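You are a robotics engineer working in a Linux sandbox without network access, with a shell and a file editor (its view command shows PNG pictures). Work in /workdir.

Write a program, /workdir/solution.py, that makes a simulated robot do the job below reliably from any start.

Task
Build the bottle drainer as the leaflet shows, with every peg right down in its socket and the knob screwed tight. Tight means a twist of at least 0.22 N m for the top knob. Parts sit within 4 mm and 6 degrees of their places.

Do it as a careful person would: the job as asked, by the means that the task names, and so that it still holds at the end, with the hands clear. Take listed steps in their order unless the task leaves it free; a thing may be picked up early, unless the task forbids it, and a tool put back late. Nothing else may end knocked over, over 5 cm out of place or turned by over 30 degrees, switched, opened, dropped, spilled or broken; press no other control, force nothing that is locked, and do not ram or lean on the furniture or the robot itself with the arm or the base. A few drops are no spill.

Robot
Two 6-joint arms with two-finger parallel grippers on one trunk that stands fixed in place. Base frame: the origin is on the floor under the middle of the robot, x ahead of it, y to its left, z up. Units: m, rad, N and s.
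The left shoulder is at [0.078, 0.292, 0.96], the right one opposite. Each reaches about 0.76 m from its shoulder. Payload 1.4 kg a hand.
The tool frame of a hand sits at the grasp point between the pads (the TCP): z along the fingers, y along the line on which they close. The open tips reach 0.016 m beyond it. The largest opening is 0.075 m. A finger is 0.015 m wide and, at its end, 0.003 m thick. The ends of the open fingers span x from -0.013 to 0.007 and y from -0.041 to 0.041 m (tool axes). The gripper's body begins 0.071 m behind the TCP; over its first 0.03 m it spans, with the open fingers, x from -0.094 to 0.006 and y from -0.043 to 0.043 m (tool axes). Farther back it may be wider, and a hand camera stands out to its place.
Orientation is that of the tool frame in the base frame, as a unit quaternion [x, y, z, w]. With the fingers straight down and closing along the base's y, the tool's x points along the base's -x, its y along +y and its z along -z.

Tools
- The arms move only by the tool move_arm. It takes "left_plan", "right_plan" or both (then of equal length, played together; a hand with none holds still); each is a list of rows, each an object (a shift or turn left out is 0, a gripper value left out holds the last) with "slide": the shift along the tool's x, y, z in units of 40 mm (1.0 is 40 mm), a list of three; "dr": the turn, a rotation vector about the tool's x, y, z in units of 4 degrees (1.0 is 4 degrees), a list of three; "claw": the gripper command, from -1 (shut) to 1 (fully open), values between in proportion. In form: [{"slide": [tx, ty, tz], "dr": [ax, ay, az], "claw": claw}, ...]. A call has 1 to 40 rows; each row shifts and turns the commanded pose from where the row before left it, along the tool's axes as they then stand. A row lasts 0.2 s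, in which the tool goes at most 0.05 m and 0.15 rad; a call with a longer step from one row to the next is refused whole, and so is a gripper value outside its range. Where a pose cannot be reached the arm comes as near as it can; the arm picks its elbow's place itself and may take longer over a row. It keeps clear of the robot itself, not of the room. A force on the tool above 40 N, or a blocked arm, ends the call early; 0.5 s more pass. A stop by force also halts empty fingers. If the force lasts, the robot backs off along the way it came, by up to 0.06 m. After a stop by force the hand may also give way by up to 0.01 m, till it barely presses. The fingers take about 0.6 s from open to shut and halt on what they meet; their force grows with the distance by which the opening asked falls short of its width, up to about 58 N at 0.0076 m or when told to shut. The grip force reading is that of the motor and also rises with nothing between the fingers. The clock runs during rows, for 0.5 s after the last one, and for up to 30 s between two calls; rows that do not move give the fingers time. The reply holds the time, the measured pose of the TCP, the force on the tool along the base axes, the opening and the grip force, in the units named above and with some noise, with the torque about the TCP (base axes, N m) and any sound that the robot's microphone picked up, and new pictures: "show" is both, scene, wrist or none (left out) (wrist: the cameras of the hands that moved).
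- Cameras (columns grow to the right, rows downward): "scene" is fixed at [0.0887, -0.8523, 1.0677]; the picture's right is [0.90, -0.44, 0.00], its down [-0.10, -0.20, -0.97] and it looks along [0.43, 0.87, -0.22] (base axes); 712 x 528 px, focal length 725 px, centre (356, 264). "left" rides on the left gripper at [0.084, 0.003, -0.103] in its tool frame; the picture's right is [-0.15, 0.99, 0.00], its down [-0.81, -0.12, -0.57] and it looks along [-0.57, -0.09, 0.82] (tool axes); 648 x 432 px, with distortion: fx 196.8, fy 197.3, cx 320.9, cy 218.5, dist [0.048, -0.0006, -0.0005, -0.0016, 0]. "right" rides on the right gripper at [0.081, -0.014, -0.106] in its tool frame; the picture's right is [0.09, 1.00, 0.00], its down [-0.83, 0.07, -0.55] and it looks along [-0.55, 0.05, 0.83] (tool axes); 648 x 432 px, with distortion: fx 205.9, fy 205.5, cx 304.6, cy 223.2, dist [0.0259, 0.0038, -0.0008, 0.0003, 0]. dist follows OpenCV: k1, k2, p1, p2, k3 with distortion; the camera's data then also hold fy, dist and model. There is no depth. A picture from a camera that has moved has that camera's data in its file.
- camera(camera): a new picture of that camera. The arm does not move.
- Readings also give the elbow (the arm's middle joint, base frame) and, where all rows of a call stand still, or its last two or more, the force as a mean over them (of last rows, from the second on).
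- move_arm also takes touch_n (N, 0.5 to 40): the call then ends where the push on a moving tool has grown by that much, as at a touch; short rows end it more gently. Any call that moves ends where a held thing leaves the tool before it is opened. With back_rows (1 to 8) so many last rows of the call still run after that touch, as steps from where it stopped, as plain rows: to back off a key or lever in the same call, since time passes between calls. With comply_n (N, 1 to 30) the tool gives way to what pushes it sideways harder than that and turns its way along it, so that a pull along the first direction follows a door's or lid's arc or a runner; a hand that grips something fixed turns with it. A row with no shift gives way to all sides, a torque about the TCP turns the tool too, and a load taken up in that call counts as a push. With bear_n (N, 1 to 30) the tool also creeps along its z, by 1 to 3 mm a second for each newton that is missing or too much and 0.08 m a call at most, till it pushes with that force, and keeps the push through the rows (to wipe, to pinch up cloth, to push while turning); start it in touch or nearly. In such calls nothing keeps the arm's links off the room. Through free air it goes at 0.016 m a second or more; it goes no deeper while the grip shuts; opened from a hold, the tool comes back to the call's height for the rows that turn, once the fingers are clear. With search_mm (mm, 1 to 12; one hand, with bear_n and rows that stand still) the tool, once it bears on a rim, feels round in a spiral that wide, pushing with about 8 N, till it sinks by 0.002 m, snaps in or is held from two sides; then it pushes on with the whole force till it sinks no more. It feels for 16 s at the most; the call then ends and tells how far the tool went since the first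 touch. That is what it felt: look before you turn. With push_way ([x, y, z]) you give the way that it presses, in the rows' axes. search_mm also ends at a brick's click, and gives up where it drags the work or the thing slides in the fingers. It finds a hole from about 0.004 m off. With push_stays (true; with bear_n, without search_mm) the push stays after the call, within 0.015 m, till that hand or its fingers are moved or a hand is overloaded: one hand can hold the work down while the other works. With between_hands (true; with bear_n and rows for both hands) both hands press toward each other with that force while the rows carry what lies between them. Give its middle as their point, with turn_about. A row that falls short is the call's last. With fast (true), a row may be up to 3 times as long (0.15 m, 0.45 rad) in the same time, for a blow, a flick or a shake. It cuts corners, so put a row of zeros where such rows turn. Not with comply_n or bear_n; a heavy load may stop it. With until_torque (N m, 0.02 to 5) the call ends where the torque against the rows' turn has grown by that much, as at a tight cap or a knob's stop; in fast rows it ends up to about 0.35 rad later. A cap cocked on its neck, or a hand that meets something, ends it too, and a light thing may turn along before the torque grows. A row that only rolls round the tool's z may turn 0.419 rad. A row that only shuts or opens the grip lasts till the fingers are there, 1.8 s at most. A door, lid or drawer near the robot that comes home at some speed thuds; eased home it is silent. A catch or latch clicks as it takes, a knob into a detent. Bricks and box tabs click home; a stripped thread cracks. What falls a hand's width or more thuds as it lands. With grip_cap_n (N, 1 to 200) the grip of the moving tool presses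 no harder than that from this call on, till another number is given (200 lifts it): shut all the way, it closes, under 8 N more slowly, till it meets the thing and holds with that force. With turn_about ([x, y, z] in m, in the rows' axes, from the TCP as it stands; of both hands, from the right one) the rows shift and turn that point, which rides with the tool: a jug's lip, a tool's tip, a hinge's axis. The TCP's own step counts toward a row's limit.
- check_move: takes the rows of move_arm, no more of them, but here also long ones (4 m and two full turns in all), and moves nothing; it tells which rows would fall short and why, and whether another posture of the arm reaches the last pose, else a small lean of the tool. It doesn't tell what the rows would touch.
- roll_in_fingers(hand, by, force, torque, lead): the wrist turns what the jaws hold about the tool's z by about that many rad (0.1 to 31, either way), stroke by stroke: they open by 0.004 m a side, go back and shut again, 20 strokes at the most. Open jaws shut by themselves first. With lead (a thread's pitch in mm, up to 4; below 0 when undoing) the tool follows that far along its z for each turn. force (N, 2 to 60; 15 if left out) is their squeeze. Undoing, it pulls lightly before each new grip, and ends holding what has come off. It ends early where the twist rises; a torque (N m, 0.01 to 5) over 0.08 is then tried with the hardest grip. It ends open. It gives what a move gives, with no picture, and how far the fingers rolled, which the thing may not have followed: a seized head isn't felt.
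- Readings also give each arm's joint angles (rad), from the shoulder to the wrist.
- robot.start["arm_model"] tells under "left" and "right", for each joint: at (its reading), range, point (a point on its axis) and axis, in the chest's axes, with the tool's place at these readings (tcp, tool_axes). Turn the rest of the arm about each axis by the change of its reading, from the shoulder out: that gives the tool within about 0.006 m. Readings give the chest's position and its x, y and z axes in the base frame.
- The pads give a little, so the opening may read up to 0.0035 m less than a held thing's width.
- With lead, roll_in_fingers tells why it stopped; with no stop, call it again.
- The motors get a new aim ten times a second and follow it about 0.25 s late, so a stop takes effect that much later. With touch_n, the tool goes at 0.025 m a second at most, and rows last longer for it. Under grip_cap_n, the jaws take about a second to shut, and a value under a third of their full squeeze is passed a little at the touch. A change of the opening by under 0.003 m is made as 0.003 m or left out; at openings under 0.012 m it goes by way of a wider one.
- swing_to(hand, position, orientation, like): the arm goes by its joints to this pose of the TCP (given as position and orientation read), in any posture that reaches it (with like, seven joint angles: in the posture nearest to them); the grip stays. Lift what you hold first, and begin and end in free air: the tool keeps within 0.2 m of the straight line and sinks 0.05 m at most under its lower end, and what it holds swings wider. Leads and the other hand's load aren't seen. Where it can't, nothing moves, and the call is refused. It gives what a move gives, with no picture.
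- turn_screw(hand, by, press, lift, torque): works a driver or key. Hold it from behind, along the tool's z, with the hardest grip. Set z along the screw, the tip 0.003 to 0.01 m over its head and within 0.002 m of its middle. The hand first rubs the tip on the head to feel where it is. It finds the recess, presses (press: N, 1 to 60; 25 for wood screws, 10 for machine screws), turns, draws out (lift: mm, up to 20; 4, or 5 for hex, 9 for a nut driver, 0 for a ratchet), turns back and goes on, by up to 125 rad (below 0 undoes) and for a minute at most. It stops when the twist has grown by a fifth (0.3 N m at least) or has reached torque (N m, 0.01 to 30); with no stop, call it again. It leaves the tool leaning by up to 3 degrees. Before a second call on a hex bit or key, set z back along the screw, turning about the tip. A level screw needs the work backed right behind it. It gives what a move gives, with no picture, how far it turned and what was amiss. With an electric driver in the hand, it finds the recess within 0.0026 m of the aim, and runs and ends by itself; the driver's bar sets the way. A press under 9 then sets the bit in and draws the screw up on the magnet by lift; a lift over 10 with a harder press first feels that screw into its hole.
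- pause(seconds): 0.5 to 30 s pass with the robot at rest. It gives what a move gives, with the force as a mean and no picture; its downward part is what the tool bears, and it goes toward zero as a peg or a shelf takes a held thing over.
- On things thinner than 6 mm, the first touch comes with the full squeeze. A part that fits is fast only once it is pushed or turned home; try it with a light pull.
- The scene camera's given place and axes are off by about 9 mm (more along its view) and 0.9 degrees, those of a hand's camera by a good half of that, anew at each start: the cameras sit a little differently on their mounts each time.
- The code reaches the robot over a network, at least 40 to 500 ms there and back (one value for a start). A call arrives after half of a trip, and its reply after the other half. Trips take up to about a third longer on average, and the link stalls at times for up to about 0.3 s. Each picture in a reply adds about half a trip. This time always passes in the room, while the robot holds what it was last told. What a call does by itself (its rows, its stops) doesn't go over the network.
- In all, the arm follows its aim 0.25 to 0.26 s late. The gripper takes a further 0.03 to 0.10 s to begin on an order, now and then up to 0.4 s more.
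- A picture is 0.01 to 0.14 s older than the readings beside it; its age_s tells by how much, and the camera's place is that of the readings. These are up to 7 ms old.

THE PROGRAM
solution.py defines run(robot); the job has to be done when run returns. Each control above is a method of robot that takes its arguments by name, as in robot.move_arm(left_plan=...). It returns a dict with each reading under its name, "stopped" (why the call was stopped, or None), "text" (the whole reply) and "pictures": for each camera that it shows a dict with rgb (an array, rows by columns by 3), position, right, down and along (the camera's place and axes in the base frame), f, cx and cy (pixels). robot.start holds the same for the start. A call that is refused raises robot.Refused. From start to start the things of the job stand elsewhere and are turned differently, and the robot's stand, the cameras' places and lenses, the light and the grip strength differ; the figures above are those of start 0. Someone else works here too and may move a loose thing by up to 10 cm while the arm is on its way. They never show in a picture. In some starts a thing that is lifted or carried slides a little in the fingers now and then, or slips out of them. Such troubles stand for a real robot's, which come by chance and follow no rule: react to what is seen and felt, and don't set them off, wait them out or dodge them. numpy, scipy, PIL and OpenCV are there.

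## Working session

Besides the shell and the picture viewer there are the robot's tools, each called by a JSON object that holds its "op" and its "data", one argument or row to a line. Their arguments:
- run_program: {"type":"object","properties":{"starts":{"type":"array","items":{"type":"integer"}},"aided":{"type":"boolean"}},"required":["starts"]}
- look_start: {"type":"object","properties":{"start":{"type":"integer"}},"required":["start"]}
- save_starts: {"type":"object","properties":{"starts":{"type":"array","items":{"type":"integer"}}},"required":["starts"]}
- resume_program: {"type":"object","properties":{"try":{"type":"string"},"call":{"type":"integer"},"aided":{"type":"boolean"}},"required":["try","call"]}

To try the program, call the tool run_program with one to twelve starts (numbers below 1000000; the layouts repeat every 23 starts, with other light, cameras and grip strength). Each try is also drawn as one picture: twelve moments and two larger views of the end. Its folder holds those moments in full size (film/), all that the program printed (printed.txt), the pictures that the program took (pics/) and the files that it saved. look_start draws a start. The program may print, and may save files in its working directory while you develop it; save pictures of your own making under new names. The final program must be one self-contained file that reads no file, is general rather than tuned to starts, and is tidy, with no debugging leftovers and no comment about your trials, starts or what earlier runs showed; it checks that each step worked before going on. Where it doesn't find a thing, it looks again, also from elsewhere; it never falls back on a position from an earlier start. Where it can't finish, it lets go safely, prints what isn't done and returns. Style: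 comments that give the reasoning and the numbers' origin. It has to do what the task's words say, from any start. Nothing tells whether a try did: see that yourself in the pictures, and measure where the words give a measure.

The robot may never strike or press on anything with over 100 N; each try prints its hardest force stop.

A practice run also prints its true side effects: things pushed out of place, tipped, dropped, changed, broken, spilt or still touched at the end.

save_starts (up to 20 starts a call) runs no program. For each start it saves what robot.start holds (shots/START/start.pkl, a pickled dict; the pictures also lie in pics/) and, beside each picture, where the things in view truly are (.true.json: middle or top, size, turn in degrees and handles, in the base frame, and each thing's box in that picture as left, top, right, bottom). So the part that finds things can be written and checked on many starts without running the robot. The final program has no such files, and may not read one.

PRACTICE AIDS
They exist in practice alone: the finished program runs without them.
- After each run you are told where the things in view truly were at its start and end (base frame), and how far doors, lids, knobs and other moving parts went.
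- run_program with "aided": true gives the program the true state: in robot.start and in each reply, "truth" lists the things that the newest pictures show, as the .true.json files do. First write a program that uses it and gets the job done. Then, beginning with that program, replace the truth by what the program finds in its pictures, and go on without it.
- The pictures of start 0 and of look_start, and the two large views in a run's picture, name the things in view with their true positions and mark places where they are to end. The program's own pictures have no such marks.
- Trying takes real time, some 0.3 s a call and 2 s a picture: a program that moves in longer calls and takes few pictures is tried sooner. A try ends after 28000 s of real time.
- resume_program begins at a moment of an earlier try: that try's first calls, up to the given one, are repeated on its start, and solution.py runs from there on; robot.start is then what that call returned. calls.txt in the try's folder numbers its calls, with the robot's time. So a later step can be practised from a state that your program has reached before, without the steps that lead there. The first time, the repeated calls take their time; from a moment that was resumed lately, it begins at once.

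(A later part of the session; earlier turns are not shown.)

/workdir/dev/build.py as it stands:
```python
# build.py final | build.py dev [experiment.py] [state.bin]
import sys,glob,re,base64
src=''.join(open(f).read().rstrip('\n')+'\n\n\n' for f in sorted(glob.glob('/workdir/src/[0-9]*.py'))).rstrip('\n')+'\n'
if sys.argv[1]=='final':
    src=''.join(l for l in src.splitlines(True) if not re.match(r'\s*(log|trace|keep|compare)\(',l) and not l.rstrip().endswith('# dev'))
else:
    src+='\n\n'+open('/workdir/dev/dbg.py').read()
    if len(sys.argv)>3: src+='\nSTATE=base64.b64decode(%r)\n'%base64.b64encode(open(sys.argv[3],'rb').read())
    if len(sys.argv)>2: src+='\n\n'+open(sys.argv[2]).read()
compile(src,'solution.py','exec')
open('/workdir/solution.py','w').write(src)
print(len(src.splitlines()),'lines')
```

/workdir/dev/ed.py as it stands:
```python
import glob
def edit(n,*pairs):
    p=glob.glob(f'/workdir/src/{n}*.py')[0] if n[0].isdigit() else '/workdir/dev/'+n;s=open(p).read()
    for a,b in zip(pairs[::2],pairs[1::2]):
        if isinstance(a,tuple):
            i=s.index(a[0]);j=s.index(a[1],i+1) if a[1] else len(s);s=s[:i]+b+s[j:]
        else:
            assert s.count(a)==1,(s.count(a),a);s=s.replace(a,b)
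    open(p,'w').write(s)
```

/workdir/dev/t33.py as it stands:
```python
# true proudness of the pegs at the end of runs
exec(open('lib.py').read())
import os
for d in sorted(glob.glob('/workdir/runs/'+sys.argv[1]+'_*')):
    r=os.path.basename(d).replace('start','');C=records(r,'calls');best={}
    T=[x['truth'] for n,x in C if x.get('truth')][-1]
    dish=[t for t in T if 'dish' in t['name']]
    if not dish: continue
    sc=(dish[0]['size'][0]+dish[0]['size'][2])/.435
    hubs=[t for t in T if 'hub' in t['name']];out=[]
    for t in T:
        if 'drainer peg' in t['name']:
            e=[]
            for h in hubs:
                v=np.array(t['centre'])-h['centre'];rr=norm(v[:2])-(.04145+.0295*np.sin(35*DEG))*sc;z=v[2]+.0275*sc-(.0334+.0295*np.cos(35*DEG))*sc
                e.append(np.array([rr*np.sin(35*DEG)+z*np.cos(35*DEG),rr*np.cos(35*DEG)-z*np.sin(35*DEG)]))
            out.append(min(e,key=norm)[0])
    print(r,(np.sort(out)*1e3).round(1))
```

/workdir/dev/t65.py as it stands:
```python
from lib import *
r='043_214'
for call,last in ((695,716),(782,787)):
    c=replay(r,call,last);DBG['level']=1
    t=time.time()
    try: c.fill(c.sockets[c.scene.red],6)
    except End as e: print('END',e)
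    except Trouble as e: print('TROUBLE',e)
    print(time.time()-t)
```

```bash
cd /workdir/dev; sed -i 's/for call,last in .*/for call,last in ((782,812),):/' t65.py; OMP_NUM_THREADS=1 python t65.py 2>&1 | grep -v walk | sed 's/ z 0\..*//; s/  */ /g' | cut -c1-260
```

```text
 costs [np.float64(0.5)] ('left', 35)
 likeliest dish [413, 394, 389, 389, 365, 368]
 likeliest dish [413, 395, 390, 390, 364, 369]
P197 c784 t0 left confirm<grasp<take [-0.3 0.6 0. ] dis 0.69/1001 gre 0.73/499 red 0.60/356 spa 0.75/51 kno 0.90/14 rac 0.91/122 peg 0.82/17 peg 0.72/18 peg 0.73/38 peg 0.17/70 peg 0.71/57 peg 0.89/84 peg 0.81/58 peg 0.78/64
P198 c786 t0 left confirm<close_in<grasp [ 0.1 -1.4 0.2] dis 0.70/805 gre 0.72/429 red 0.66/219 spa 0.80/50 rac 0.83/148 peg 0.79/27 peg 0.76/31 peg 0.12/21 peg 0.83/42 peg 0.88/91 peg 0.79/43 peg 0.79/38
 at grasp [-0.3 -1.5 0.1]
 shut 0.012 0.0135
 likeliest dish [404, 384, 383, 378, 357, 356]
 likeliest dish [405, 384, 382, 379, 358, 357]
P199 c789 t0 left watch<lift<fetch [ 0. -0. 0.] dis 0.69/976 gre 0.74/491 red 0.57/339 spa 0.82/51 kno 0.89/13 rac 0.88/32 peg 0.83/17 peg 0.75/16 peg 0.74/38 peg 0.16/68 peg 0.69/58 peg 0.88/95 peg 0.88/85 peg 0.81/56 peg 0.78/64
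 in hand [58.5 0.2 84.3] [-0.566 -0.003 -0.824] x [-0.2 0.2 0.4 -2.2 -5.2 1.5] gap 0.012
 second try 1 False [83.03 0.892] [94.465 0.955]
P200 c791 t0 left watch<check<enter [-0.8 -1.2 -0.5] dis 0.67/500 red 0.64/308 kno 0.66/61 rac 0.84/139 peg 0.56/45 peg 0.86/50 peg 0.66/63 peg 0.74/50 peg 0.74/33 peg 0.81/96
 in hand [59. 0.2 83.9] [-0.571 -0.003 -0.821] x [ 0.3 0.2 0. -2.2 0.7 1.4] gap 0.012
 second try 1 False [77.461 0.807] [86.627 0.871]
 at 30 [-6.8 -7.9 32.2]
 tip 0.4
P201 c793 t0 left watch<check<enter [0.6 0.8 0.1] dis 0.69/616 gre 0.77/138 red 0.63/375 kno 0.69/59 rac 0.85/137 peg 0.70/49 peg 0.88/68 peg 0.72/83 peg 0.75/47 peg 0.76/36 peg 0.09/18 peg 0.84/96
 in hand [59.2 0.4 83.8] [-0.572 -0.003 -0.82 ] x [ 0.5 0.4 -0. -2.8 2. 1.8] gap 0.012
 second try 1 False [80.357 0.837] [89.792 0.903]
 at 10 [ -2.8 -10.7 8.2]
 near [ 1.2 -11.1 2. ]
 near [ 0.5 -11. 1.3]
 near [ 1.7 -10.9 -0.6]
 near [ 1.5 -10.8 -0.6]
 near [ 1.2 -9.9 -0.3]
 in [ 1.3 -8.8 -0.8] [-1.2 -1.2 -0.8] [-3.5 1.1 4.1]
 in [ 0.7 -7.4 -0.8] [-1.1 -0.8 -0.8] [-3.8 0. 5.3]
 in [ 0.9 -7.4 -1. ] [-1.2 -0.7 -0.9] [-5.1 2.2 4. ]
 in [ 0.7 -6.2 -1.2] [-1.1 -0.4 -0.7] [-3.8 -1.4 6.1]
TROUBLE the peg did not go in
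7.925079107284546
```

```bash
cd /workdir/dev; python - <<'E'
from ed import edit
edit('60','''        Only the pegs tell one sixth of a turn from the next, and it takes half a peg's edges to be believed.
''','''        Only the pegs tell one sixth of a turn from the next, so a wide turn has to fit better by more than chance.
''','25 * (np.abs(spins)','12 * (np.abs(spins)')
E
OMP_NUM_THREADS=1 python t65.py 2>&1 | grep -v walk | sed 's/ z 0\..*//; s/  */ /g' | cut -c1-260 | head -14; cd ..; python dev/build.py dev
```

```text
 costs [np.float64(0.5)] ('left', 35)
 likeliest dish [413, 394, 389, 389, 365, 368]
 likeliest dish [413, 395, 389, 383, 358, 369]
P197 c784 t0 left confirm<grasp<take [-0.3 0.6 0.3] dis 0.72/993 gre 0.72/501 red 0.67/324 spa 0.74/52 kno 0.89/36 rac 0.92/122 peg 0.82/58 peg 0.90/83 peg 0.61/65 peg 0.76/36 peg 0.78/18 peg 0.76/65 peg 0.73/18
P198 c786 t0 left confirm<close_in<grasp [ 0. -1.4 0.1] dis 0.71/814 gre 0.71/429 red 0.71/224 spa 0.81/52 kno 0.98/5 rac 0.83/148 peg 0.76/42 peg 0.89/90 peg 0.79/43 peg 0.81/32 peg 0.75/27 peg 0.76/38
 at grasp [-0.4 -1.4 0.2]
 shut 0.012 0.0135
P199 c789 t0 left watch<lift<fetch [ 0.1 -0. 0.1] dis 0.72/973 gre 0.73/494 red 0.66/312 spa 0.81/52 kno 0.88/35 rac 0.88/32 peg 0.82/56 peg 0.89/84 peg 0.64/65 peg 0.76/38 peg 0.88/95 peg 0.79/17 peg 0.75/65 peg 0.76/16
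 in hand [58.5 0.2 84.3] [-0.566 -0.003 -0.825] x [-0.3 0.2 0.5 -2.1 -6.7 1.4] gap 0.012
 second try 1 False [82.963 0.891] [94.377 0.954]
P200 c791 t0 left watch<check<enter [-0.4 0.4 -0.4] dis 0.65/514 red 0.58/337 kno 0.66/60 rac 0.84/139 peg 0.80/36 peg 0.50/50 peg 0.32/45 peg 0.64/61 peg 0.80/93 peg 0.75/30 peg 0.86/49
 in hand [59. 0.2 83.9] [-0.57 -0.003 -0.822] x [ 0.2 0.2 0.2 -2.2 -1. 1.3] gap 0.012
 second try 1 False [77.422 0.806] [83.438 0.865]
 at 30 [-69.8 53. -11.6]
2785 lines
```

{"op": "run_program", "data": {
  "starts": [208,214,219,220,221,222,223,224,225,226,227,228],
  "aided": true
}}

```text
start 208: the program ran to its end; ended at 1509 s after 742 calls; force stops 0; side effects: none; picture: runs/044_start208/film.png
truly, at the start (base frame, m): drip dish middle [0.518, -0.08, 0.823], turned -175.0 degrees; green hub middle [0.738, -0.171, 0.747], turned 77.0 degrees; red hub middle [0.708, 0.171, 0.747], turned 151.0 degrees; drainer peg middle [0.5, 0.217, 0.783], turned 154.0 degrees; drainer peg middle [0.551, 0.21, 0.783], turned -76.0 degrees; drainer peg middle [0.493, 0.172, 0.783], turned 173.0 degrees; drainer peg middle [0.544, 0.164, 0.783], turned 94.0 degrees; drainer peg middle [0.486, 0.126, 0.783], turned -8.0 degrees; drainer peg middle [0.537, 0.118, 0.783], turned 92.0 degrees; drainer peg middle [0.505, -0.33, 0.783], turned 147.0 degrees; drainer peg middle [0.554, -0.346, 0.783], turned -144.0 degrees; drainer peg middle [0.491, -0.374, 0.783], turned 162.0 degrees; drainer peg middle [0.54, -0.39, 0.783], turned -81.0 degrees; drainer peg middle [0.477, -0.419, 0.783], turned 17.0 degrees; drainer peg middle [0.526, -0.434, 0.783], turned -61.0 degrees; wooden spacer middle [0.695, 0.285, 0.747], turned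 -108.0 degrees
truly, at the end (base frame, m): drip dish middle [0.518, -0.078, 0.823], turned -149.0 degrees; green hub middle [0.518, -0.079, 0.778], turned 91.0 degrees; red hub middle [0.518, -0.079, 0.891], turned -30.0 degrees; drainer peg middle [0.517, -0.018, 0.809], turned -169.0 degrees; drainer peg middle [0.488, -0.133, 0.921], turned 46.0 degrees; drainer peg middle [0.549, -0.132, 0.921], turned -91.0 degrees; drainer peg middle [0.457, -0.079, 0.922], turned 64.0 degrees; drainer peg middle [0.571, -0.108, 0.809], turned -25.0 degrees; drainer peg middle [0.488, -0.026, 0.922], turned -21.0 degrees; drainer peg middle [0.548, -0.026, 0.922], turned -54.0 degrees; drainer peg middle [0.465, -0.049, 0.809], turned -57.0 degrees; drainer peg middle [0.579, -0.078, 0.922], turned -50.0 degrees; drainer peg middle [0.519, -0.139, 0.809], turned -38.0 degrees; drainer peg middle [0.57, -0.048, 0.809], turned 149.0 degrees; drainer peg middle [0.466, -0.109, 0.809], turned -6.0 degrees; wooden spacer middle [0.518, -0.079, 0.834], turned -25.0 degrees
Trying to fit the knob: the knob may have slid in the fingers.
The drainer is built.

start 214: the program ran to its end; ended at 1679 s after 848 calls; force stops 0; side effects: none; picture: runs/044_start214/film.png
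truly, at the start (base frame, m): drip dish middle [0.7, -0.118, 0.818], turned 80.0 degrees; green hub middle [0.694, 0.306, 0.741], turned 167.0 degrees; red hub middle [0.498, -0.428, 0.741], turned 151.0 degrees; drainer peg middle [0.551, 0.234, 0.777], turned -106.0 degrees; drainer peg middle [0.603, 0.232, 0.777], turned 52.0 degrees; drainer peg middle [0.549, 0.188, 0.777], turned -101.0 degrees; drainer peg middle [0.601, 0.186, 0.777], turned -157.0 degrees; drainer peg middle [0.548, 0.141, 0.777], turned 148.0 degrees; drainer peg middle [0.599, 0.14, 0.777], turned -108.0 degrees; drainer peg middle [0.44, -0.202, 0.777], turned -120.0 degrees; drainer peg middle [0.488, -0.183, 0.777], turned 126.0 degrees; drainer peg middle [0.458, -0.246, 0.777], turned -109.0 degrees; drainer peg middle [0.506, -0.226, 0.777], turned -104.0 degrees; drainer peg middle [0.475, -0.289, 0.777], turned -58.0 degrees; wooden spacer middle [0.472, 0.056, 0.741], turned -64.0 degrees; top knob middle [0.682, -0.404, 0.73], turned 169.0 degrees
truly, at the end (base frame, m): drip dish middle [0.548, -0.028, 0.818], turned 119.0 degrees; green hub middle [0.547, -0.028, 0.772], turned -123.0 degrees; red hub middle [0.548, -0.027, 0.886], turned -1.0 degrees; drainer peg middle [0.487, -0.025, 0.803], turned -77.0 degrees; drainer peg middle [0.547, -0.089, 0.916], turned -153.0 degrees; drainer peg middle [0.515, -0.079, 0.803], turned -80.0 degrees; drainer peg middle [0.495, 0.005, 0.916], turned 144.0 degrees; drainer peg middle [0.52, 0.026, 0.803], turned -168.0 degrees; drainer peg middle [0.494, -0.057, 0.916], turned -136.0 degrees; drainer peg middle [0.6, -0.059, 0.917], turned 64.0 degrees; drainer peg middle [0.55, 0.033, 0.917], turned 56.0 degrees; drainer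 peg middle [0.608, -0.031, 0.803], turned -11.0 degrees; drainer peg middle [0.601, 0.002, 0.917], turned 154.0 degrees; drainer peg middle [0.58, 0.023, 0.803], turned 163.0 degrees; wooden spacer middle [0.547, -0.028, 0.829], turned 93.0 degrees; top knob middle [0.548, -0.028, 0.932], turned -7.0 degrees
Trying to fit peg 3 in the red hub: the fingers did not get hold of the peg.
The drainer is built.

start 219: the program ran to its end; ended at 1771 s after 756 calls; force stops 0; side effects: none; picture: runs/044_start219/film.png
truly, at the start (base frame, m): drip dish middle [0.584, -0.067, 0.836], turned -83.0 degrees; green hub middle [0.64, 0.221, 0.758], turned 178.0 degrees; red hub middle [0.71, -0.33, 0.758], turned 96.0 degrees; drainer peg middle [0.437, 0.236, 0.795], turned -169.0 degrees; drainer peg middle [0.489, 0.241, 0.795], turned 149.0 degrees; drainer peg middle [0.441, 0.19, 0.795], turned 142.0 degrees; drainer peg middle [0.493, 0.194, 0.795], turned -53.0 degrees; drainer peg middle [0.445, 0.143, 0.795], turned 79.0 degrees; drainer peg middle [0.498, 0.147, 0.795], turned 10.0 degrees; drainer peg middle [0.476, -0.282, 0.795], turned 145.0 degrees; drainer peg middle [0.527, -0.294, 0.795], turned 31.0 degrees; drainer peg middle [0.465, -0.328, 0.795], turned -72.0 degrees; drainer peg middle [0.516, -0.34, 0.795], turned 35.0 degrees; drainer peg middle [0.454, -0.373, 0.795], turned 96.0 degrees; drainer peg middle [0.505, -0.386, 0.795], turned -46.0 degrees; wooden spacer middle [0.616, -0.392, 0.758], turned 164.0 degrees
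truly, at the end (base frame, m): drip dish middle [0.507, -0.03, 0.836], turned -9.0 degrees; green hub middle [0.507, -0.031, 0.79], turned -131.0 degrees; red hub middle [0.507, -0.031, 0.905], turned -70.0 degrees; drainer peg middle [0.467, -0.077, 0.821], turned -127.0 degrees; drainer peg middle [0.448, -0.052, 0.936], turned 108.0 degrees; drainer peg middle [0.447, -0.019, 0.821], turned -155.0 degrees; drainer peg middle [0.459, 0.009, 0.936], turned -35.0 degrees; drainer peg middle [0.528, -0.089, 0.821], turned 108.0 degrees; drainer peg middle [0.496, -0.093, 0.936], turned -155.0 degrees; drainer peg middle [0.565, -0.01, 0.937], turned -18.0 degrees; drainer peg middle [0.517, 0.03, 0.936], turned -165.0 degrees; drainer peg middle [0.487, 0.027, 0.821], turned 112.0 degrees; drainer peg middle [0.554, -0.07, 0.936], turned -127.0 degrees; drainer peg middle [0.548, 0.016, 0.821], turned -90.0 degrees; drainer peg middle [0.568, -0.042, 0.821], turned 38.0 degrees; wooden spacer middle [0.508, -0.031, 0.847], turned -4.0 degrees
The drainer is built.

start 220: the program ran to its end; ended at 1638 s after 774 calls; force stops 0; side effects: none; picture: runs/044_start220/film.png
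truly, at the start (base frame, m): drip dish middle [0.602, -0.205, 0.818], turned -175.0 degrees; green hub middle [0.675, -0.404, 0.742], turned -21.0 degrees; red hub middle [0.295, -0.08, 0.742], turned -44.0 degrees; drainer peg middle [0.401, 0.221, 0.778], turned -180.0 degrees; drainer peg middle [0.451, 0.21, 0.778], turned 150.0 degrees; drainer peg middle [0.391, 0.175, 0.778], turned 107.0 degrees; drainer peg middle [0.442, 0.164, 0.778], turned 4.0 degrees; drainer peg middle [0.381, 0.13, 0.778], turned 69.0 degrees; drainer peg middle [0.432, 0.119, 0.778], turned -66.0 degrees; drainer peg middle [0.284, -0.23, 0.778], turned 94.0 degrees; drainer peg middle [0.334, -0.219, 0.778], turned -90.0 degrees; drainer peg middle [0.294, -0.276, 0.778], turned 28.0 degrees; drainer peg middle [0.344, -0.265, 0.778], turned 112.0 degrees; drainer peg middle [0.304, -0.321, 0.778], turned 38.0 degrees; drainer peg middle [0.354, -0.31, 0.778], turned -63.0 degrees; wooden spacer middle [0.442, 0.024, 0.742], turned -27.0 degrees
truly, at the end (base frame, m): drip dish middle [0.599, -0.206, 0.818], turned -154.0 degrees; green hub middle [0.599, -0.206, 0.773], turned 26.0 degrees; red hub middle [0.599, -0.205, 0.887], turned 86.0 degrees; drainer peg middle [0.626, -0.261, 0.917], turned -9.0 degrees; drainer peg middle [0.564, -0.257, 0.917], turned 105.0 degrees; drainer peg middle [0.653, -0.18, 0.804], turned 156.0 degrees; drainer peg middle [0.537, -0.201, 0.917], turned -144.0 degrees; drainer peg middle [0.594, -0.267, 0.804], turned 14.0 degrees; drainer peg middle [0.548, -0.172, 0.804], turned -77.0 degrees; drainer peg middle [0.572, -0.151, 0.918], turned -38.0 degrees; drainer peg middle [0.544, -0.233, 0.804], turned -74.0 degrees; drainer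 peg middle [0.632, -0.155, 0.918], turned -87.0 degrees; drainer peg middle [0.649, -0.24, 0.804], turned -154.0 degrees; drainer peg middle [0.659, -0.21, 0.918], turned -73.0 degrees; drainer peg middle [0.603, -0.146, 0.804], turned 103.0 degrees; wooden spacer middle [0.598, -0.206, 0.83], turned 90.0 degrees
The drainer is built.

start 221: the program ran to its end; ended at 1574 s after 691 calls; force stops 0; side effects: none; picture: runs/044_start221/film.png
truly, at the start (base frame, m): drip dish middle [0.481, 0.071, 0.819], turned -48.0 degrees; green hub middle [0.629, -0.188, 0.75], turned 65.0 degrees; red hub middle [0.613, 0.404, 0.75], turned 172.0 degrees; drainer peg middle [0.424, 0.374, 0.782], turned 65.0 degrees; drainer peg middle [0.47, 0.379, 0.782], turned -105.0 degrees; drainer peg middle [0.428, 0.332, 0.782], turned 49.0 degrees; drainer peg middle [0.475, 0.337, 0.782], turned 161.0 degrees; drainer peg middle [0.432, 0.29, 0.782], turned 74.0 degrees; drainer peg middle [0.479, 0.295, 0.782], turned -178.0 degrees; drainer peg middle [0.456, -0.149, 0.782], turned 61.0 degrees; drainer peg middle [0.503, -0.151, 0.782], turned 72.0 degrees; drainer peg middle [0.454, -0.191, 0.782], turned -138.0 degrees; drainer peg middle [0.501, -0.193, 0.782], turned 165.0 degrees; drainer peg middle [0.453, -0.233, 0.782], turned -141.0 degrees; drainer peg middle [0.499, -0.235, 0.782], turned 7.0 degrees; wooden spacer middle [0.673, -0.3, 0.75], turned -44.0 degrees
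truly, at the end (base frame, m): drip dish middle [0.48, 0.067, 0.819], turned 103.0 degrees; green hub middle [0.481, 0.067, 0.778], turned -138.0 degrees; red hub middle [0.48, 0.067, 0.88], turned 43.0 degrees; drainer peg middle [0.519, 0.026, 0.908], turned -87.0 degrees; drainer peg middle [0.44, 0.03, 0.806], turned 33.0 degrees; drainer peg middle [0.464, 0.013, 0.908], turned 5.0 degrees; drainer peg middle [0.534, 0.079, 0.908], turned 17.0 degrees; drainer peg middle [0.496, 0.12, 0.908], turned -21.0 degrees; drainer peg middle [0.492, 0.013, 0.806], turned -48.0 degrees; drainer peg middle [0.533, 0.05, 0.806], turned -158.0 degrees; drainer peg middle [0.442, 0.107, 0.908], turned -102.0 degrees; drainer peg middle [0.428, 0.084, 0.806], turned 122.0 degrees; drainer peg middle [0.427, 0.054, 0.908], turned 78.0 degrees; drainer peg middle [0.469, 0.121, 0.806], turned -6.0 degrees; drainer peg middle [0.521, 0.104, 0.806], turned -180.0 degrees; wooden spacer middle [0.48, 0.067, 0.829], turned -92.0 degrees
The drainer is built.

start 222: the program ran to its end; ended at 1683 s after 797 calls; force stops 0; side effects: none; picture: runs/044_start222/film.png
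truly, at the start (base frame, m): drip dish middle [0.595, -0.077, 0.828], turned -104.0 degrees; green hub middle [0.639, 0.211, 0.756], turned 86.0 degrees; red hub middle [0.5, -0.515, 0.756], turned -70.0 degrees; drainer peg middle [0.393, 0.215, 0.79], turned 91.0 degrees; drainer peg middle [0.442, 0.212, 0.79], turned 69.0 degrees; drainer peg middle [0.391, 0.171, 0.79], turned -126.0 degrees; drainer peg middle [0.439, 0.169, 0.79], turned 30.0 degrees; drainer peg middle [0.389, 0.128, 0.79], turned 131.0 degrees; drainer peg middle [0.437, 0.125, 0.79], turned 149.0 degrees; drainer peg middle [0.462, -0.275, 0.79], turned 166.0 degrees; drainer peg middle [0.509, -0.265, 0.79], turned -20.0 degrees; drainer peg middle [0.47, -0.317, 0.79], turned 104.0 degrees; drainer peg middle [0.517, -0.308, 0.79], turned -76.0 degrees; drainer peg middle [0.478, -0.36, 0.79], turned 46.0 degrees; drainer peg middle [0.526, -0.351, 0.79], turned -33.0 degrees; wooden spacer middle [0.626, -0.322, 0.756], turned 75.0 degrees
truly, at the end (base frame, m): drip dish middle [0.519, -0.01, 0.828], turned 101.0 degrees; green hub middle [0.519, -0.01, 0.785], turned -80.0 degrees; red hub middle [0.519, -0.01, 0.892], turned -80.0 degrees; drainer peg middle [0.576, 0.001, 0.92], turned -4.0 degrees; drainer peg middle [0.53, -0.065, 0.814], turned -118.0 degrees; drainer peg middle [0.476, -0.046, 0.814], turned 116.0 degrees; drainer peg middle [0.539, 0.045, 0.92], turned -68.0 degrees; drainer peg middle [0.573, -0.029, 0.814], turned 29.0 degrees; drainer peg middle [0.563, 0.027, 0.814], turned 25.0 degrees; drainer peg middle [0.466, 0.01, 0.814], turned 86.0 degrees; drainer peg middle [0.509, 0.046, 0.814], turned -168.0 degrees; drainer peg middle [0.483, 0.033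, 0.921], turned 30.0 degrees; drainer peg middle [0.555, -0.053, 0.921], turned -47.0 degrees; drainer peg middle [0.463, -0.02, 0.921], turned -31.0 degrees; drainer peg middle [0.5, -0.063, 0.921], turned 54.0 degrees; wooden spacer middle [0.519, -0.01, 0.839], turned 66.0 degrees
Trying to fit peg 5 in the red hub: the peg did not go in.
The drainer is built.

start 223: the program ran to its end; ended at 1670 s after 780 calls; force stops 0; side effects: none; picture: runs/044_start223/film.png
truly, at the start (base frame, m): drip dish middle [0.626, -0.053, 0.823], turned -66.0 degrees; green hub middle [0.65, -0.517, 0.75], turned -173.0 degrees; red hub middle [0.703, 0.227, 0.75], turned -142.0 degrees; drainer peg middle [0.378, 0.188, 0.785], turned -63.0 degrees; drainer peg middle [0.411, 0.224, 0.785], turned -28.0 degrees; drainer peg middle [0.411, 0.158, 0.785], turned 71.0 degrees; drainer peg middle [0.444, 0.194, 0.785], turned -10.0 degrees; drainer peg middle [0.443, 0.128, 0.785], turned -94.0 degrees; drainer peg middle [0.476, 0.164, 0.785], turned -27.0 degrees; drainer peg middle [0.404, -0.279, 0.785], turned 129.0 degrees; drainer peg middle [0.442, -0.249, 0.785], turned 98.0 degrees; drainer peg middle [0.431, -0.314, 0.785], turned 151.0 degrees; drainer peg middle [0.47, -0.283, 0.785], turned 79.0 degrees; drainer peg middle [0.459, -0.349, 0.785], turned -100.0 degrees; drainer peg middle [0.497, -0.318, 0.785], turned 153.0 degrees; wooden spacer middle [0.614, 0.375, 0.75], turned -18.0 degrees
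truly, at the end (base frame, m): drip dish middle [0.477, -0.038, 0.823], turned 11.0 degrees; green hub middle [0.478, -0.039, 0.78], turned -48.0 degrees; red hub middle [0.478, -0.038, 0.888], turned 71.0 degrees; drainer peg middle [0.422, -0.019, 0.916], turned 147.0 degrees; drainer peg middle [0.433, -0.077, 0.917], turned -51.0 degrees; drainer peg middle [0.533, -0.057, 0.917], turned -41.0 degrees; drainer peg middle [0.489, -0.095, 0.917], turned -39.0 degrees; drainer peg middle [0.421, -0.05, 0.809], turned -13.0 degrees; drainer peg middle [0.522, 0.001, 0.916], turned -143.0 degrees; drainer peg middle [0.466, 0.018, 0.917], turned -2.0 degrees; drainer peg middle [0.534, -0.027, 0.809], turned -47.0 degrees; drainer peg middle [0.439, 0.004, 0.809], turned 13.0 degrees; drainer peg middle [0.459, -0.093, 0.809], turned 34.0 degrees; drainer peg middle [0.517, -0.083, 0.808], turned -88.0 degrees; wooden spacer middle [0.478, -0.038, 0.834], turned -161.0 degrees; top knob middle [0.477, -0.038, 0.931], turned 9.0 degrees
Trying to fit the knob: the knob has not caught the thread.
Trying to fit the knob: the knob has not caught the thread.
The drainer is built.

start 224: the program ran to its end; ended at 1587 s after 722 calls; force stops 0; side effects: none; picture: runs/044_start224/film.png
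truly, at the start (base frame, m): drip dish middle [0.527, -0.103, 0.83], turned -41.0 degrees; green hub middle [0.418, -0.515, 0.755], turned -23.0 degrees; red hub middle [0.611, 0.199, 0.755], turned -103.0 degrees; drainer peg middle [0.438, 0.235, 0.791], turned 122.0 degrees; drainer peg middle [0.488, 0.231, 0.791], turned 49.0 degrees; drainer peg middle [0.434, 0.189, 0.791], turned 81.0 degrees; drainer peg middle [0.485, 0.185, 0.791], turned 35.0 degrees; drainer peg middle [0.431, 0.144, 0.791], turned -137.0 degrees; drainer peg middle [0.481, 0.14, 0.791], turned -141.0 degrees; drainer peg middle [0.41, -0.297, 0.791], turned 42.0 degrees; drainer peg middle [0.461, -0.301, 0.791], turned -22.0 degrees; drainer peg middle [0.407, -0.343, 0.791], turned 22.0 degrees; drainer peg middle [0.458, -0.346, 0.791], turned -115.0 degrees; drainer peg middle [0.404, -0.389, 0.791], turned 86.0 degrees; drainer peg middle [0.455, -0.392, 0.791], turned 141.0 degrees; wooden spacer middle [0.556, -0.283, 0.755], turned 78.0 degrees
truly, at the end (base frame, m): drip dish middle [0.529, -0.104, 0.83], turned 140.0 degrees; green hub middle [0.529, -0.104, 0.785], turned -100.0 degrees; red hub middle [0.529, -0.104, 0.897], turned -160.0 degrees; drainer peg middle [0.575, -0.142, 0.816], turned -84.0 degrees; drainer peg middle [0.508, -0.046, 0.927], turned -56.0 degrees; drainer peg middle [0.519, -0.162, 0.816], turned -106.0 degrees; drainer peg middle [0.589, -0.115, 0.927], turned -42.0 degrees; drainer peg middle [0.568, -0.057, 0.927], turned 105.0 degrees; drainer peg middle [0.549, -0.161, 0.927], turned -175.0 degrees; drainer peg middle [0.473, -0.124, 0.816], turned -44.0 degrees; drainer peg middle [0.491, -0.149, 0.928], turned -2.0 degrees;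 drainer peg middle [0.484, -0.065, 0.816], turned -47.0 degrees; drainer peg middle [0.47, -0.093, 0.928], turned 162.0 degrees; drainer peg middle [0.54, -0.045, 0.816], turned -23.0 degrees; drainer peg middle [0.585, -0.084, 0.816], turned -20.0 degrees; wooden spacer middle [0.529, -0.104, 0.841], turned 16.0 degrees
Trying to fit peg 2 in the green hub: there is no clear way for the arm.
Trying to fit the knob: the knob is not where it was.
Trying to fit the knob: the knob may have slid in the fingers.
Trying to fit peg 2 in the red hub: the peg may have slid in the fingers.
The drainer is built.

start 225: the program ran to its end; ended at 1441 s after 674 calls; force stops 0; side effects: none; picture: runs/044_start225/film.png
truly, at the start (base frame, m): drip dish middle [0.543, -0.049, 0.817], turned -97.0 degrees; green hub middle [0.611, 0.169, 0.745], turned -11.0 degrees; red hub middle [0.753, -0.235, 0.745], turned 117.0 degrees; drainer peg middle [0.412, 0.195, 0.779], turned -10.0 degrees; drainer peg middle [0.46, 0.197, 0.779], turned -147.0 degrees; drainer peg middle [0.414, 0.151, 0.779], turned 75.0 degrees; drainer peg middle [0.462, 0.154, 0.779], turned -129.0 degrees; drainer peg middle [0.417, 0.108, 0.779], turned 157.0 degrees; drainer peg middle [0.465, 0.111, 0.779], turned -62.0 degrees; drainer peg middle [0.451, -0.197, 0.779], turned -170.0 degrees; drainer peg middle [0.494, -0.219, 0.779], turned -121.0 degrees; drainer peg middle [0.432, -0.236, 0.779], turned 80.0 degrees; drainer peg middle [0.474, -0.258, 0.779], turned 172.0 degrees; drainer peg middle [0.412, -0.274, 0.779], turned -149.0 degrees; drainer peg middle [0.455, -0.296, 0.779], turned 88.0 degrees; wooden spacer middle [0.627, -0.407, 0.745], turned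 102.0 degrees
truly, at the end (base frame, m): drip dish middle [0.464, -0.052, 0.817], turned 55.0 degrees; green hub middle [0.464, -0.051, 0.774], turned 115.0 degrees; red hub middle [0.464, -0.051, 0.88], turned -5.0 degrees; drainer peg middle [0.441, 0.0, 0.803], turned 117.0 degrees; drainer peg middle [0.459, -0.108, 0.908], turned 179.0 degrees; drainer peg middle [0.52, -0.056, 0.803], turned -110.0 degrees; drainer peg middle [0.511, -0.084, 0.908], turned 168.0 degrees; drainer peg middle [0.488, -0.102, 0.803], turned -10.0 degrees; drainer peg middle [0.432, -0.098, 0.803], turned 142.0 degrees; drainer peg middle [0.497, -0.005, 0.803], turned -67.0 degrees; drainer peg middle [0.408, -0.047, 0.803], turned 82.0 degrees; drainer peg middle [0.469, 0.005, 0.909], turned -42.0 degrees; drainer peg middle [0.515, -0.027, 0.909], turned 65.0 degrees; drainer peg middle [0.418, -0.019, 0.909], turned 142.0 degrees; drainer peg middle [0.413, -0.075, 0.909], turned -16.0 degrees; top knob middle [0.464, -0.052, 0.923], turned -134.0 degrees
The drainer is built.

start 226: the program ran to its end; ended at 1614 s after 779 calls; force stops 0; side effects: none; picture: runs/044_start226/film.png
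truly, at the start (base frame, m): drip dish middle [0.547, -0.051, 0.825], turned -116.0 degrees; green hub middle [0.704, 0.268, 0.749], turned 134.0 degrees; red hub middle [0.303, -0.108, 0.749], turned -139.0 degrees; drainer peg middle [0.54, 0.29, 0.785], turned -171.0 degrees; drainer peg middle [0.591, 0.281, 0.785], turned -65.0 degrees; drainer peg middle [0.532, 0.244, 0.785], turned 177.0 degrees; drainer peg middle [0.583, 0.236, 0.785], turned -57.0 degrees; drainer peg middle [0.524, 0.198, 0.785], turned 2.0 degrees; drainer peg middle [0.575, 0.19, 0.785], turned -20.0 degrees; drainer peg middle [0.409, -0.243, 0.785], turned 42.0 degrees; drainer peg middle [0.46, -0.235, 0.785], turned -66.0 degrees; drainer peg middle [0.415, -0.289, 0.785], turned 11.0 degrees; drainer peg middle [0.466, -0.281, 0.785], turned -66.0 degrees; drainer peg middle [0.422, -0.335, 0.785], turned -139.0 degrees; drainer peg middle [0.473, -0.327, 0.785], turned 179.0 degrees; wooden spacer middle [0.628, -0.369, 0.749], turned -68.0 degrees
truly, at the end (base frame, m): drip dish middle [0.543, -0.053, 0.825], turned 6.0 degrees; green hub middle [0.544, -0.053, 0.78], turned -114.0 degrees; red hub middle [0.543, -0.053, 0.893], turned 5.0 degrees; drainer peg middle [0.483, -0.059, 0.811], turned -71.0 degrees; drainer peg middle [0.492, -0.089, 0.924], turned -113.0 degrees; drainer peg middle [0.487, -0.027, 0.924], turned -103.0 degrees; drainer peg middle [0.519, -0.108, 0.811], turned 96.0 degrees; drainer peg middle [0.548, -0.115, 0.924], turned 157.0 degrees; drainer peg middle [0.569, 0.002, 0.811], turned -176.0 degrees; drainer peg middle [0.604, -0.047, 0.811], turned 71.0 degrees; drainer peg middle [0.508, -0.004, 0.811], turned -142.0 degrees; drainer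 peg middle [0.538, 0.007, 0.924], turned 147.0 degrees; drainer peg middle [0.592, -0.019, 0.924], turned 73.0 degrees; drainer peg middle [0.598, -0.079, 0.924], turned 58.0 degrees; wooden spacer middle [0.542, -0.054, 0.837], turned 134.0 degrees; top knob middle [0.543, -0.053, 0.939], turned -108.0 degrees
Trying to fit the red hub: the right arm stopped short (stopped in row 9 (right hand): the held thing left the tool; the commanded pose is now the measured one).
Trying to fit peg 4 in the red hub: the fingers did not get hold of the peg.
The drainer is built.

start 227: the program ran to its end; ended at 1614 s after 739 calls; force stops 0; side effects: none; picture: runs/044_start227/film.png
truly, at the start (base frame, m): drip dish middle [0.526, -0.074, 0.82], turned -20.0 degrees; green hub middle [0.28, 0.03, 0.742], turned 139.0 degrees; red hub middle [0.552, -0.337, 0.742], turned -143.0 degrees; drainer peg middle [0.403, 0.256, 0.779], turned 64.0 degrees; drainer peg middle [0.454, 0.242, 0.779], turned 116.0 degrees; drainer peg middle [0.391, 0.21, 0.779], turned 120.0 degrees; drainer peg middle [0.442, 0.196, 0.779], turned -132.0 degrees; drainer peg middle [0.379, 0.164, 0.779], turned -165.0 degrees; drainer peg middle [0.43, 0.15, 0.779], turned 78.0 degrees; drainer peg middle [0.266, -0.293, 0.779], turned -106.0 degrees; drainer peg middle [0.317, -0.282, 0.779], turned 125.0 degrees; drainer peg middle [0.276, -0.34, 0.779], turned 170.0 degrees; drainer peg middle [0.328, -0.328, 0.779], turned -84.0 degrees; drainer peg middle [0.287, -0.386, 0.779], turned -3.0 degrees; drainer peg middle [0.338, -0.374, 0.779], turned -125.0 degrees; wooden spacer middle [0.662, 0.119, 0.742], turned -108.0 degrees
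truly, at the end (base frame, m): drip dish middle [0.523, -0.074, 0.82], turned 139.0 degrees; green hub middle [0.523, -0.074, 0.773], turned -161.0 degrees; red hub middle [0.523, -0.074, 0.889], turned 139.0 degrees; drainer peg middle [0.585, -0.085, 0.92], turned -79.0 degrees; drainer peg middle [0.564, -0.026, 0.92], turned -13.0 degrees; drainer peg middle [0.512, -0.135, 0.805], turned -102.0 degrees; drainer peg middle [0.465, -0.095, 0.805], turned 73.0 degrees; drainer peg middle [0.535, -0.013, 0.805], turned -50.0 degrees; drainer peg middle [0.476, -0.034, 0.805], turned -90.0 degrees; drainer peg middle [0.543, -0.132, 0.921], turned -159.0 degrees; drainer peg middle [0.462, -0.061, 0.921], turned -3.0 degrees; drainer peg middle [0.483, -0.12, 0.921], turned -123.0 degrees; drainer peg middle [0.503, -0.015, 0.921], turned -141.0 degrees; drainer peg middle [0.581, -0.054, 0.805], turned -124.0 degrees; drainer peg middle [0.57, -0.115, 0.805], turned 118.0 degrees; wooden spacer middle [0.523, -0.073, 0.831], turned 135.0 degrees
Trying to fit the red hub: the red hub is not where it was.
Trying to fit the knob: the knob has not caught the thread.
The drainer is built.

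start 228: the program ran to its end; ended at 1696 s after 809 calls; force stops 0; side effects: none; picture: runs/044_start228/film.png
truly, at the start (base frame, m): drip dish middle [0.632, -0.088, 0.813], turned -174.0 degrees; green hub middle [0.58, 0.162, 0.743], turned -147.0 degrees; red hub middle [0.691, -0.268, 0.743], turned 170.0 degrees; drainer peg middle [0.436, 0.263, 0.776], turned 135.0 degrees; drainer peg middle [0.482, 0.252, 0.776], turned -35.0 degrees; drainer peg middle [0.427, 0.221, 0.776], turned -84.0 degrees; drainer peg middle [0.473, 0.211, 0.776], turned -97.0 degrees; drainer peg middle [0.417, 0.18, 0.776], turned 89.0 degrees; drainer peg middle [0.463, 0.169, 0.776], turned -171.0 degrees; drainer peg middle [0.458, -0.204, 0.776], turned -88.0 degrees; drainer peg middle [0.504, -0.213, 0.776], turned 31.0 degrees; drainer peg middle [0.449, -0.246, 0.776], turned -57.0 degrees; drainer peg middle [0.496, -0.255, 0.776], turned 45.0 degrees; drainer peg middle [0.441, -0.287, 0.776], turned 132.0 degrees; drainer peg middle [0.487, -0.297, 0.776], turned -57.0 degrees; wooden spacer middle [0.484, -0.11, 0.743], turned -102.0 degrees
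truly, at the end (base frame, m): drip dish middle [0.59, -0.08, 0.813], turned -177.0 degrees; green hub middle [0.59, -0.08, 0.772], turned -175.0 degrees; red hub middle [0.59, -0.081, 0.875], turned 3.0 degrees; drainer peg middle [0.64, -0.107, 0.903], turned -82.0 degrees; drainer peg middle [0.543, -0.111, 0.903], turned -61.0 degrees; drainer peg middle [0.593, -0.137, 0.903], turned 79.0 degrees; drainer peg middle [0.539, -0.055, 0.903], turned 121.0 degrees; drainer peg middle [0.559, -0.035, 0.8], turned 68.0 degrees; drainer peg middle [0.587, -0.024, 0.903], turned -47.0 degrees; drainer peg middle [0.535, -0.084, 0.8], turned -126.0 degrees; drainer peg middle [0.566, -0.13, 0.8], turned -41.0 degrees; drainer peg middle [0.614, -0.03, 0.8], turned 64.0 degrees; drainer peg middle [0.645, -0.076, 0.8], turned 160.0 degrees; drainer peg middle [0.636, -0.051, 0.904], turned -38.0 degrees; drainer peg middle [0.621, -0.126, 0.8], turned 7.0 degrees; wooden spacer middle [0.59, -0.08, 0.823], turned 101.0 degrees
Trying to fit the knob: the knob is not where it was.
Trying to fit the knob: the knob has not caught the thread.
The drainer is built.
```

```bash
cd /workdir/dev; python t33.py 044; python t48.py 044; cd ../runs; for d in 044_*; do echo $d $(grep lowered $d/dbg.txt | python3 -c "
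import sys,re
L=[[float(x) for x in re.findall(r'-?\d+\.?\d*',l)] for l in sys.stdin]
print(len(L), max((a[0]**2+a[1]**2)**.5 for a in L).__round__(1), max(abs(a[2]) for a in L), [ (a[3],a[4]) for a,b in zip(L,L[1:]+[[0]*5]) if b[3]>a[3]])
") $(grep -E "^ +knob [0-9]" $d/dbg.txt | tail -2 | awk '{print $4}'); done
```

```text
044_208 [-0.1 -0.  -0.   0.2  0.2  0.3  0.5  0.5  0.5  0.5  0.5  0.5]
044_214 [-0.3 -0.3 -0.2 -0.1 -0.1 -0.1 -0.   0.   0.1  0.2  0.3  0.3]
044_219 [-0.6 -0.5 -0.4 -0.3 -0.1 -0.1  0.   0.3  0.3  0.4  0.6  0.7]
044_220 [-0.6 -0.6 -0.5 -0.5 -0.4 -0.3 -0.2 -0.1  0.1  0.1  0.2  0.2]
044_221 [-0.2 -0.1 -0.1  0.2  0.2  0.2  0.3  0.3  0.3  0.5  0.9  1. ]
044_222 [-0.4 -0.4 -0.4 -0.4 -0.3 -0.1 -0.1  0.   0.   0.1  0.2  0.4]
044_223 [-0.6 -0.6 -0.6 -0.5 -0.5 -0.3 -0.2 -0.1 -0.1 -0.1 -0.   0.7]
044_224 [0.1 0.1 0.2 0.5 0.5 0.5 0.5 0.6 0.6 0.8 0.8 0.9]
044_225 [-0.1  0.   0.   0.1  0.1  0.2  0.2  0.2  0.2  0.2  0.4  0.5]
044_226 [-0.2  0.1  0.1  0.1  0.2  0.2  0.4  0.4  0.7  1.   1.2  1.4]
044_227 [-0.1  0.1  0.1  0.2  0.3  0.3  0.3  0.5  0.6  0.6  0.7  0.7]
044_228 [-0.6 -0.3 -0.3 -0.2 -0.2 -0.1  0.   0.2  0.4  0.4  0.8  0.9]
44_start208 {'green hub': 0, 'red hub': 0}
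   g 0->3 c151 ('26', 'release<fill<persist', 'fit peg 2 in the green hub 256.8')
   g 3->0 c186 ('35', 'release<fill<persist', 'fit peg 3 in the green hub 338.5')
44_start214 {'green hub': -2, 'red hub': 0}
   g None->-2 c75 ('10', 'release<fill<<lambda>', 'find the post 84.6')
   g -2->-5 c133 ('22', 'release<fill<persist', 'fit peg 1 in the green hub 233.9')
   g -5->-2 c163 ('28', 'release<fill<persist', 'fit peg 2 in the green hub 283.4')
44_start219 {'green hub': -1, 'red hub': 0}
   g -1->1 c157 ('28', 'release<fill<persist', 'fit peg 2 in the green hub 316.1')
   g 1->-1 c208 ('37', 'let_go<shove<plan', 'fit peg 4 in the green hub 442.3')
44_start220 {'green hub': 0, 'red hub': 0}
   g 0->3 c112 ('19', 'release<fill<persist', 'fit peg 1 in the green hub 189.9')
   g 3->0 c161 ('28', 'let_go<shove<plan', 'fit peg 3 in the green hub 297.3')
44_start221 {'green hub': -1, 'red hub': 0}
   g -1->-3 c113 ('19', 'release<fill<persist', 'fit peg 1 in the green hub 204.2')
   g -3->-1 c173 ('31', 'release<fill<persist', 'fit peg 3 in the green hub 322.8')
44_start222 {'green hub': 0, 'red hub': 0}
   g 0->-2 c206 ('38', 'let_go<shove<plan', 'fit peg 4 in the green hub 413.4')
   g -2->0 c343 ('71', 'let_go<shove<plan', 'fit the red hub 712.5')
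44_start223 {'green hub': 1, 'red hub': -1}
   g -1->1 c380 ('76', 'let_go<shove<plan', 'fit the red hub 731.7')
44_start224 {'green hub': 0, 'red hub': 0}
   g 0->-2 c209 ('40', 'let_go<shove<plan', 'fit peg 4 in the green hub 430.3')
   g -2->0 c271 ('52', 'release<fill<persist', 'fit peg 5 in the green hub 545.8')
44_start225 {'green hub': -1, 'red hub': -1}
   g 0->-2 c184 ('34', 'release<fill<persist', 'fit peg 3 in the green hub 326.8')
   g -2->-5 c232 ('43', 'let_go<shove<plan', 'fit peg 5 in the green hub 441.6')
   g -5->-1 c278 ('55', 'pinch<centre<<lambda>', 'get every peg of the green hub righ')
44_start226 {'green hub': 0, 'red hub': 0}
   g 0->-2 c225 ('40', 'let_go<shove<plan', 'fit peg 5 in the green hub 432.5')
   g -2->-5 c253 ('46', 'release<fill<persist', 'fit peg 5 in the green hub 432.5')
   g -5->0 c270 ('52', 'pinch<centre<<lambda>', 'get every peg of the green hub righ')
44_start227 {'green hub': 0, 'red hub': 0}
44_start228 {'green hub': 2, 'red hub': 0}
   g None->2 c54 ('7', 'release<fill<<lambda>', 'find the post 83.3')
   g 2->4 c111 ('19', 'release<fill<persist', 'fit peg 1 in the green hub 180.7')
   g 4->2 c153 ('28', 'let_go<shove<plan', 'fit peg 3 in the green hub 275.1')
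044_start208 21 2.5 3.1 [(-179.0, 178.7), (-114.0, 121.9), (-65.0, 65.1)] 0.44 0.44
044_start214 20 2.6 1.2 [(-151.0, 178.4), (-122.0, 121.9), (-65.0, 65.1)] 0.44 0.44
044_start219 16 1.7 2.2 [(-117.0, 181.5), (-105.0, 123.8), (-66.0, 66.1)] 0.44 0.44
044_start220 17 1.9 1.3 [(-119.0, 179.7), (-115.0, 122.5), (-65.0, 65.3)] 0.44 0.44
044_start221 15 1.8 2.0 [(-114.0, 162.1), (-109.0, 110.5), (-59.0, 59.0)] 0.44 0.44
044_start222 13 2.0 10.1 [(-131.0, 167.0), (-51.0, 114.4), (-61.0, 61.1)] 0.44 0.44
044_start223 18 2.6 2.5 [(-129.0, 168.5), (-112.0, 115.6), (-62.0, 61.7)] 0.44 0.44
044_start224 17 1.6 2.2 [(-116.0, 175.5), (-113.0, 120.2), (-64.0, 64.1)] 0.44 0.44
044_start225 15 1.3 2.1 [(-100.0, 166.4), (-112.0, 113.4), (-61.0, 60.5)] 0.44 0.44
044_start226 17 1.5 1.7 [(-118.0, 178.5), (-116.0, 121.9), (-65.0, 65.0)] 0.44 0.44
044_start227 17 2.2 2.0 [(-117.0, 182.2), (-125.0, 124.8), (-67.0, 66.6)] 0.44 0.44
044_start228 15 2.9 4.9 [(-92.0, 161.1), (-111.0, 110.6), (-59.0, 59.1)] 0.44 0.44
```

```bash
cd /workdir/runs; grep -H TROUBLE 044_*/dbg.txt | cut -c1-210
```

```text
044_start208/dbg.txt:TROUBLE fit the knob the knob may have slid in the fingers P 68 c 342 watch<lift<fetch<fill<<lambda><persist
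044_start214/dbg.txt:TROUBLE fit peg 3 in the red hub the fingers did not get hold of the peg P 155 c 669 close_in<grasp<take<fetch<fill<persist
044_start222/dbg.txt:TROUBLE fit peg 5 in the red hub the peg did not go in P 170 c 731 enter<fill<persist
044_start223/dbg.txt:TROUBLE fit the knob the knob has not caught the thread P 81 c 399 start_knob<fill<<lambda><persist
044_start223/dbg.txt:TROUBLE fit the knob the knob has not caught the thread P 85 c 415 start_knob<fill<<lambda><persist
044_start224/dbg.txt:TROUBLE fit peg 2 in the green hub there is no clear way for the arm P 20 c 105 route<go<enter<fill<persist
044_start224/dbg.txt:TROUBLE fit the knob the knob is not where it was P 67 c 337 confirm<grasp<take<fetch<fill<<lambda><persist
044_start224/dbg.txt:TROUBLE fit the knob the knob may have slid in the fingers P 70 c 344 watch<lift<fetch<fill<<lambda><persist
044_start224/dbg.txt:TROUBLE fit peg 2 in the red hub the peg may have slid in the fingers P 129 c 554 watch<check<enter<fill<persist
044_start226/dbg.txt:TROUBLE fit the red hub the right arm stopped short (stopped in row 9 (right hand): the held thing left the tool; the commanded pose is now the measured one) P 60 c 308 play<follow<slide<ba
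044_start226/dbg.txt:TROUBLE fit peg 4 in the red hub the fingers did not get hold of the peg P 143 c 622 close_in<grasp<take<fetch<fill<persist
044_start227/dbg.txt:TROUBLE fit the red hub the red hub is not where it was P 56 c 306 confirm<grasp<take<fetch<fill<<lambda><persist
044_start227/dbg.txt:TROUBLE fit the knob the knob has not caught the thread P 68 c 351 start_knob<fill<<lambda><persist
044_start228/dbg.txt:TROUBLE fit the knob the knob is not where it was P 71 c 349 confirm<grasp<take<fetch<fill<<lambda><persist
044_start228/dbg.txt:TROUBLE fit the knob the knob has not caught the thread P 77 c 368 start_knob<fill<<lambda><persist
```

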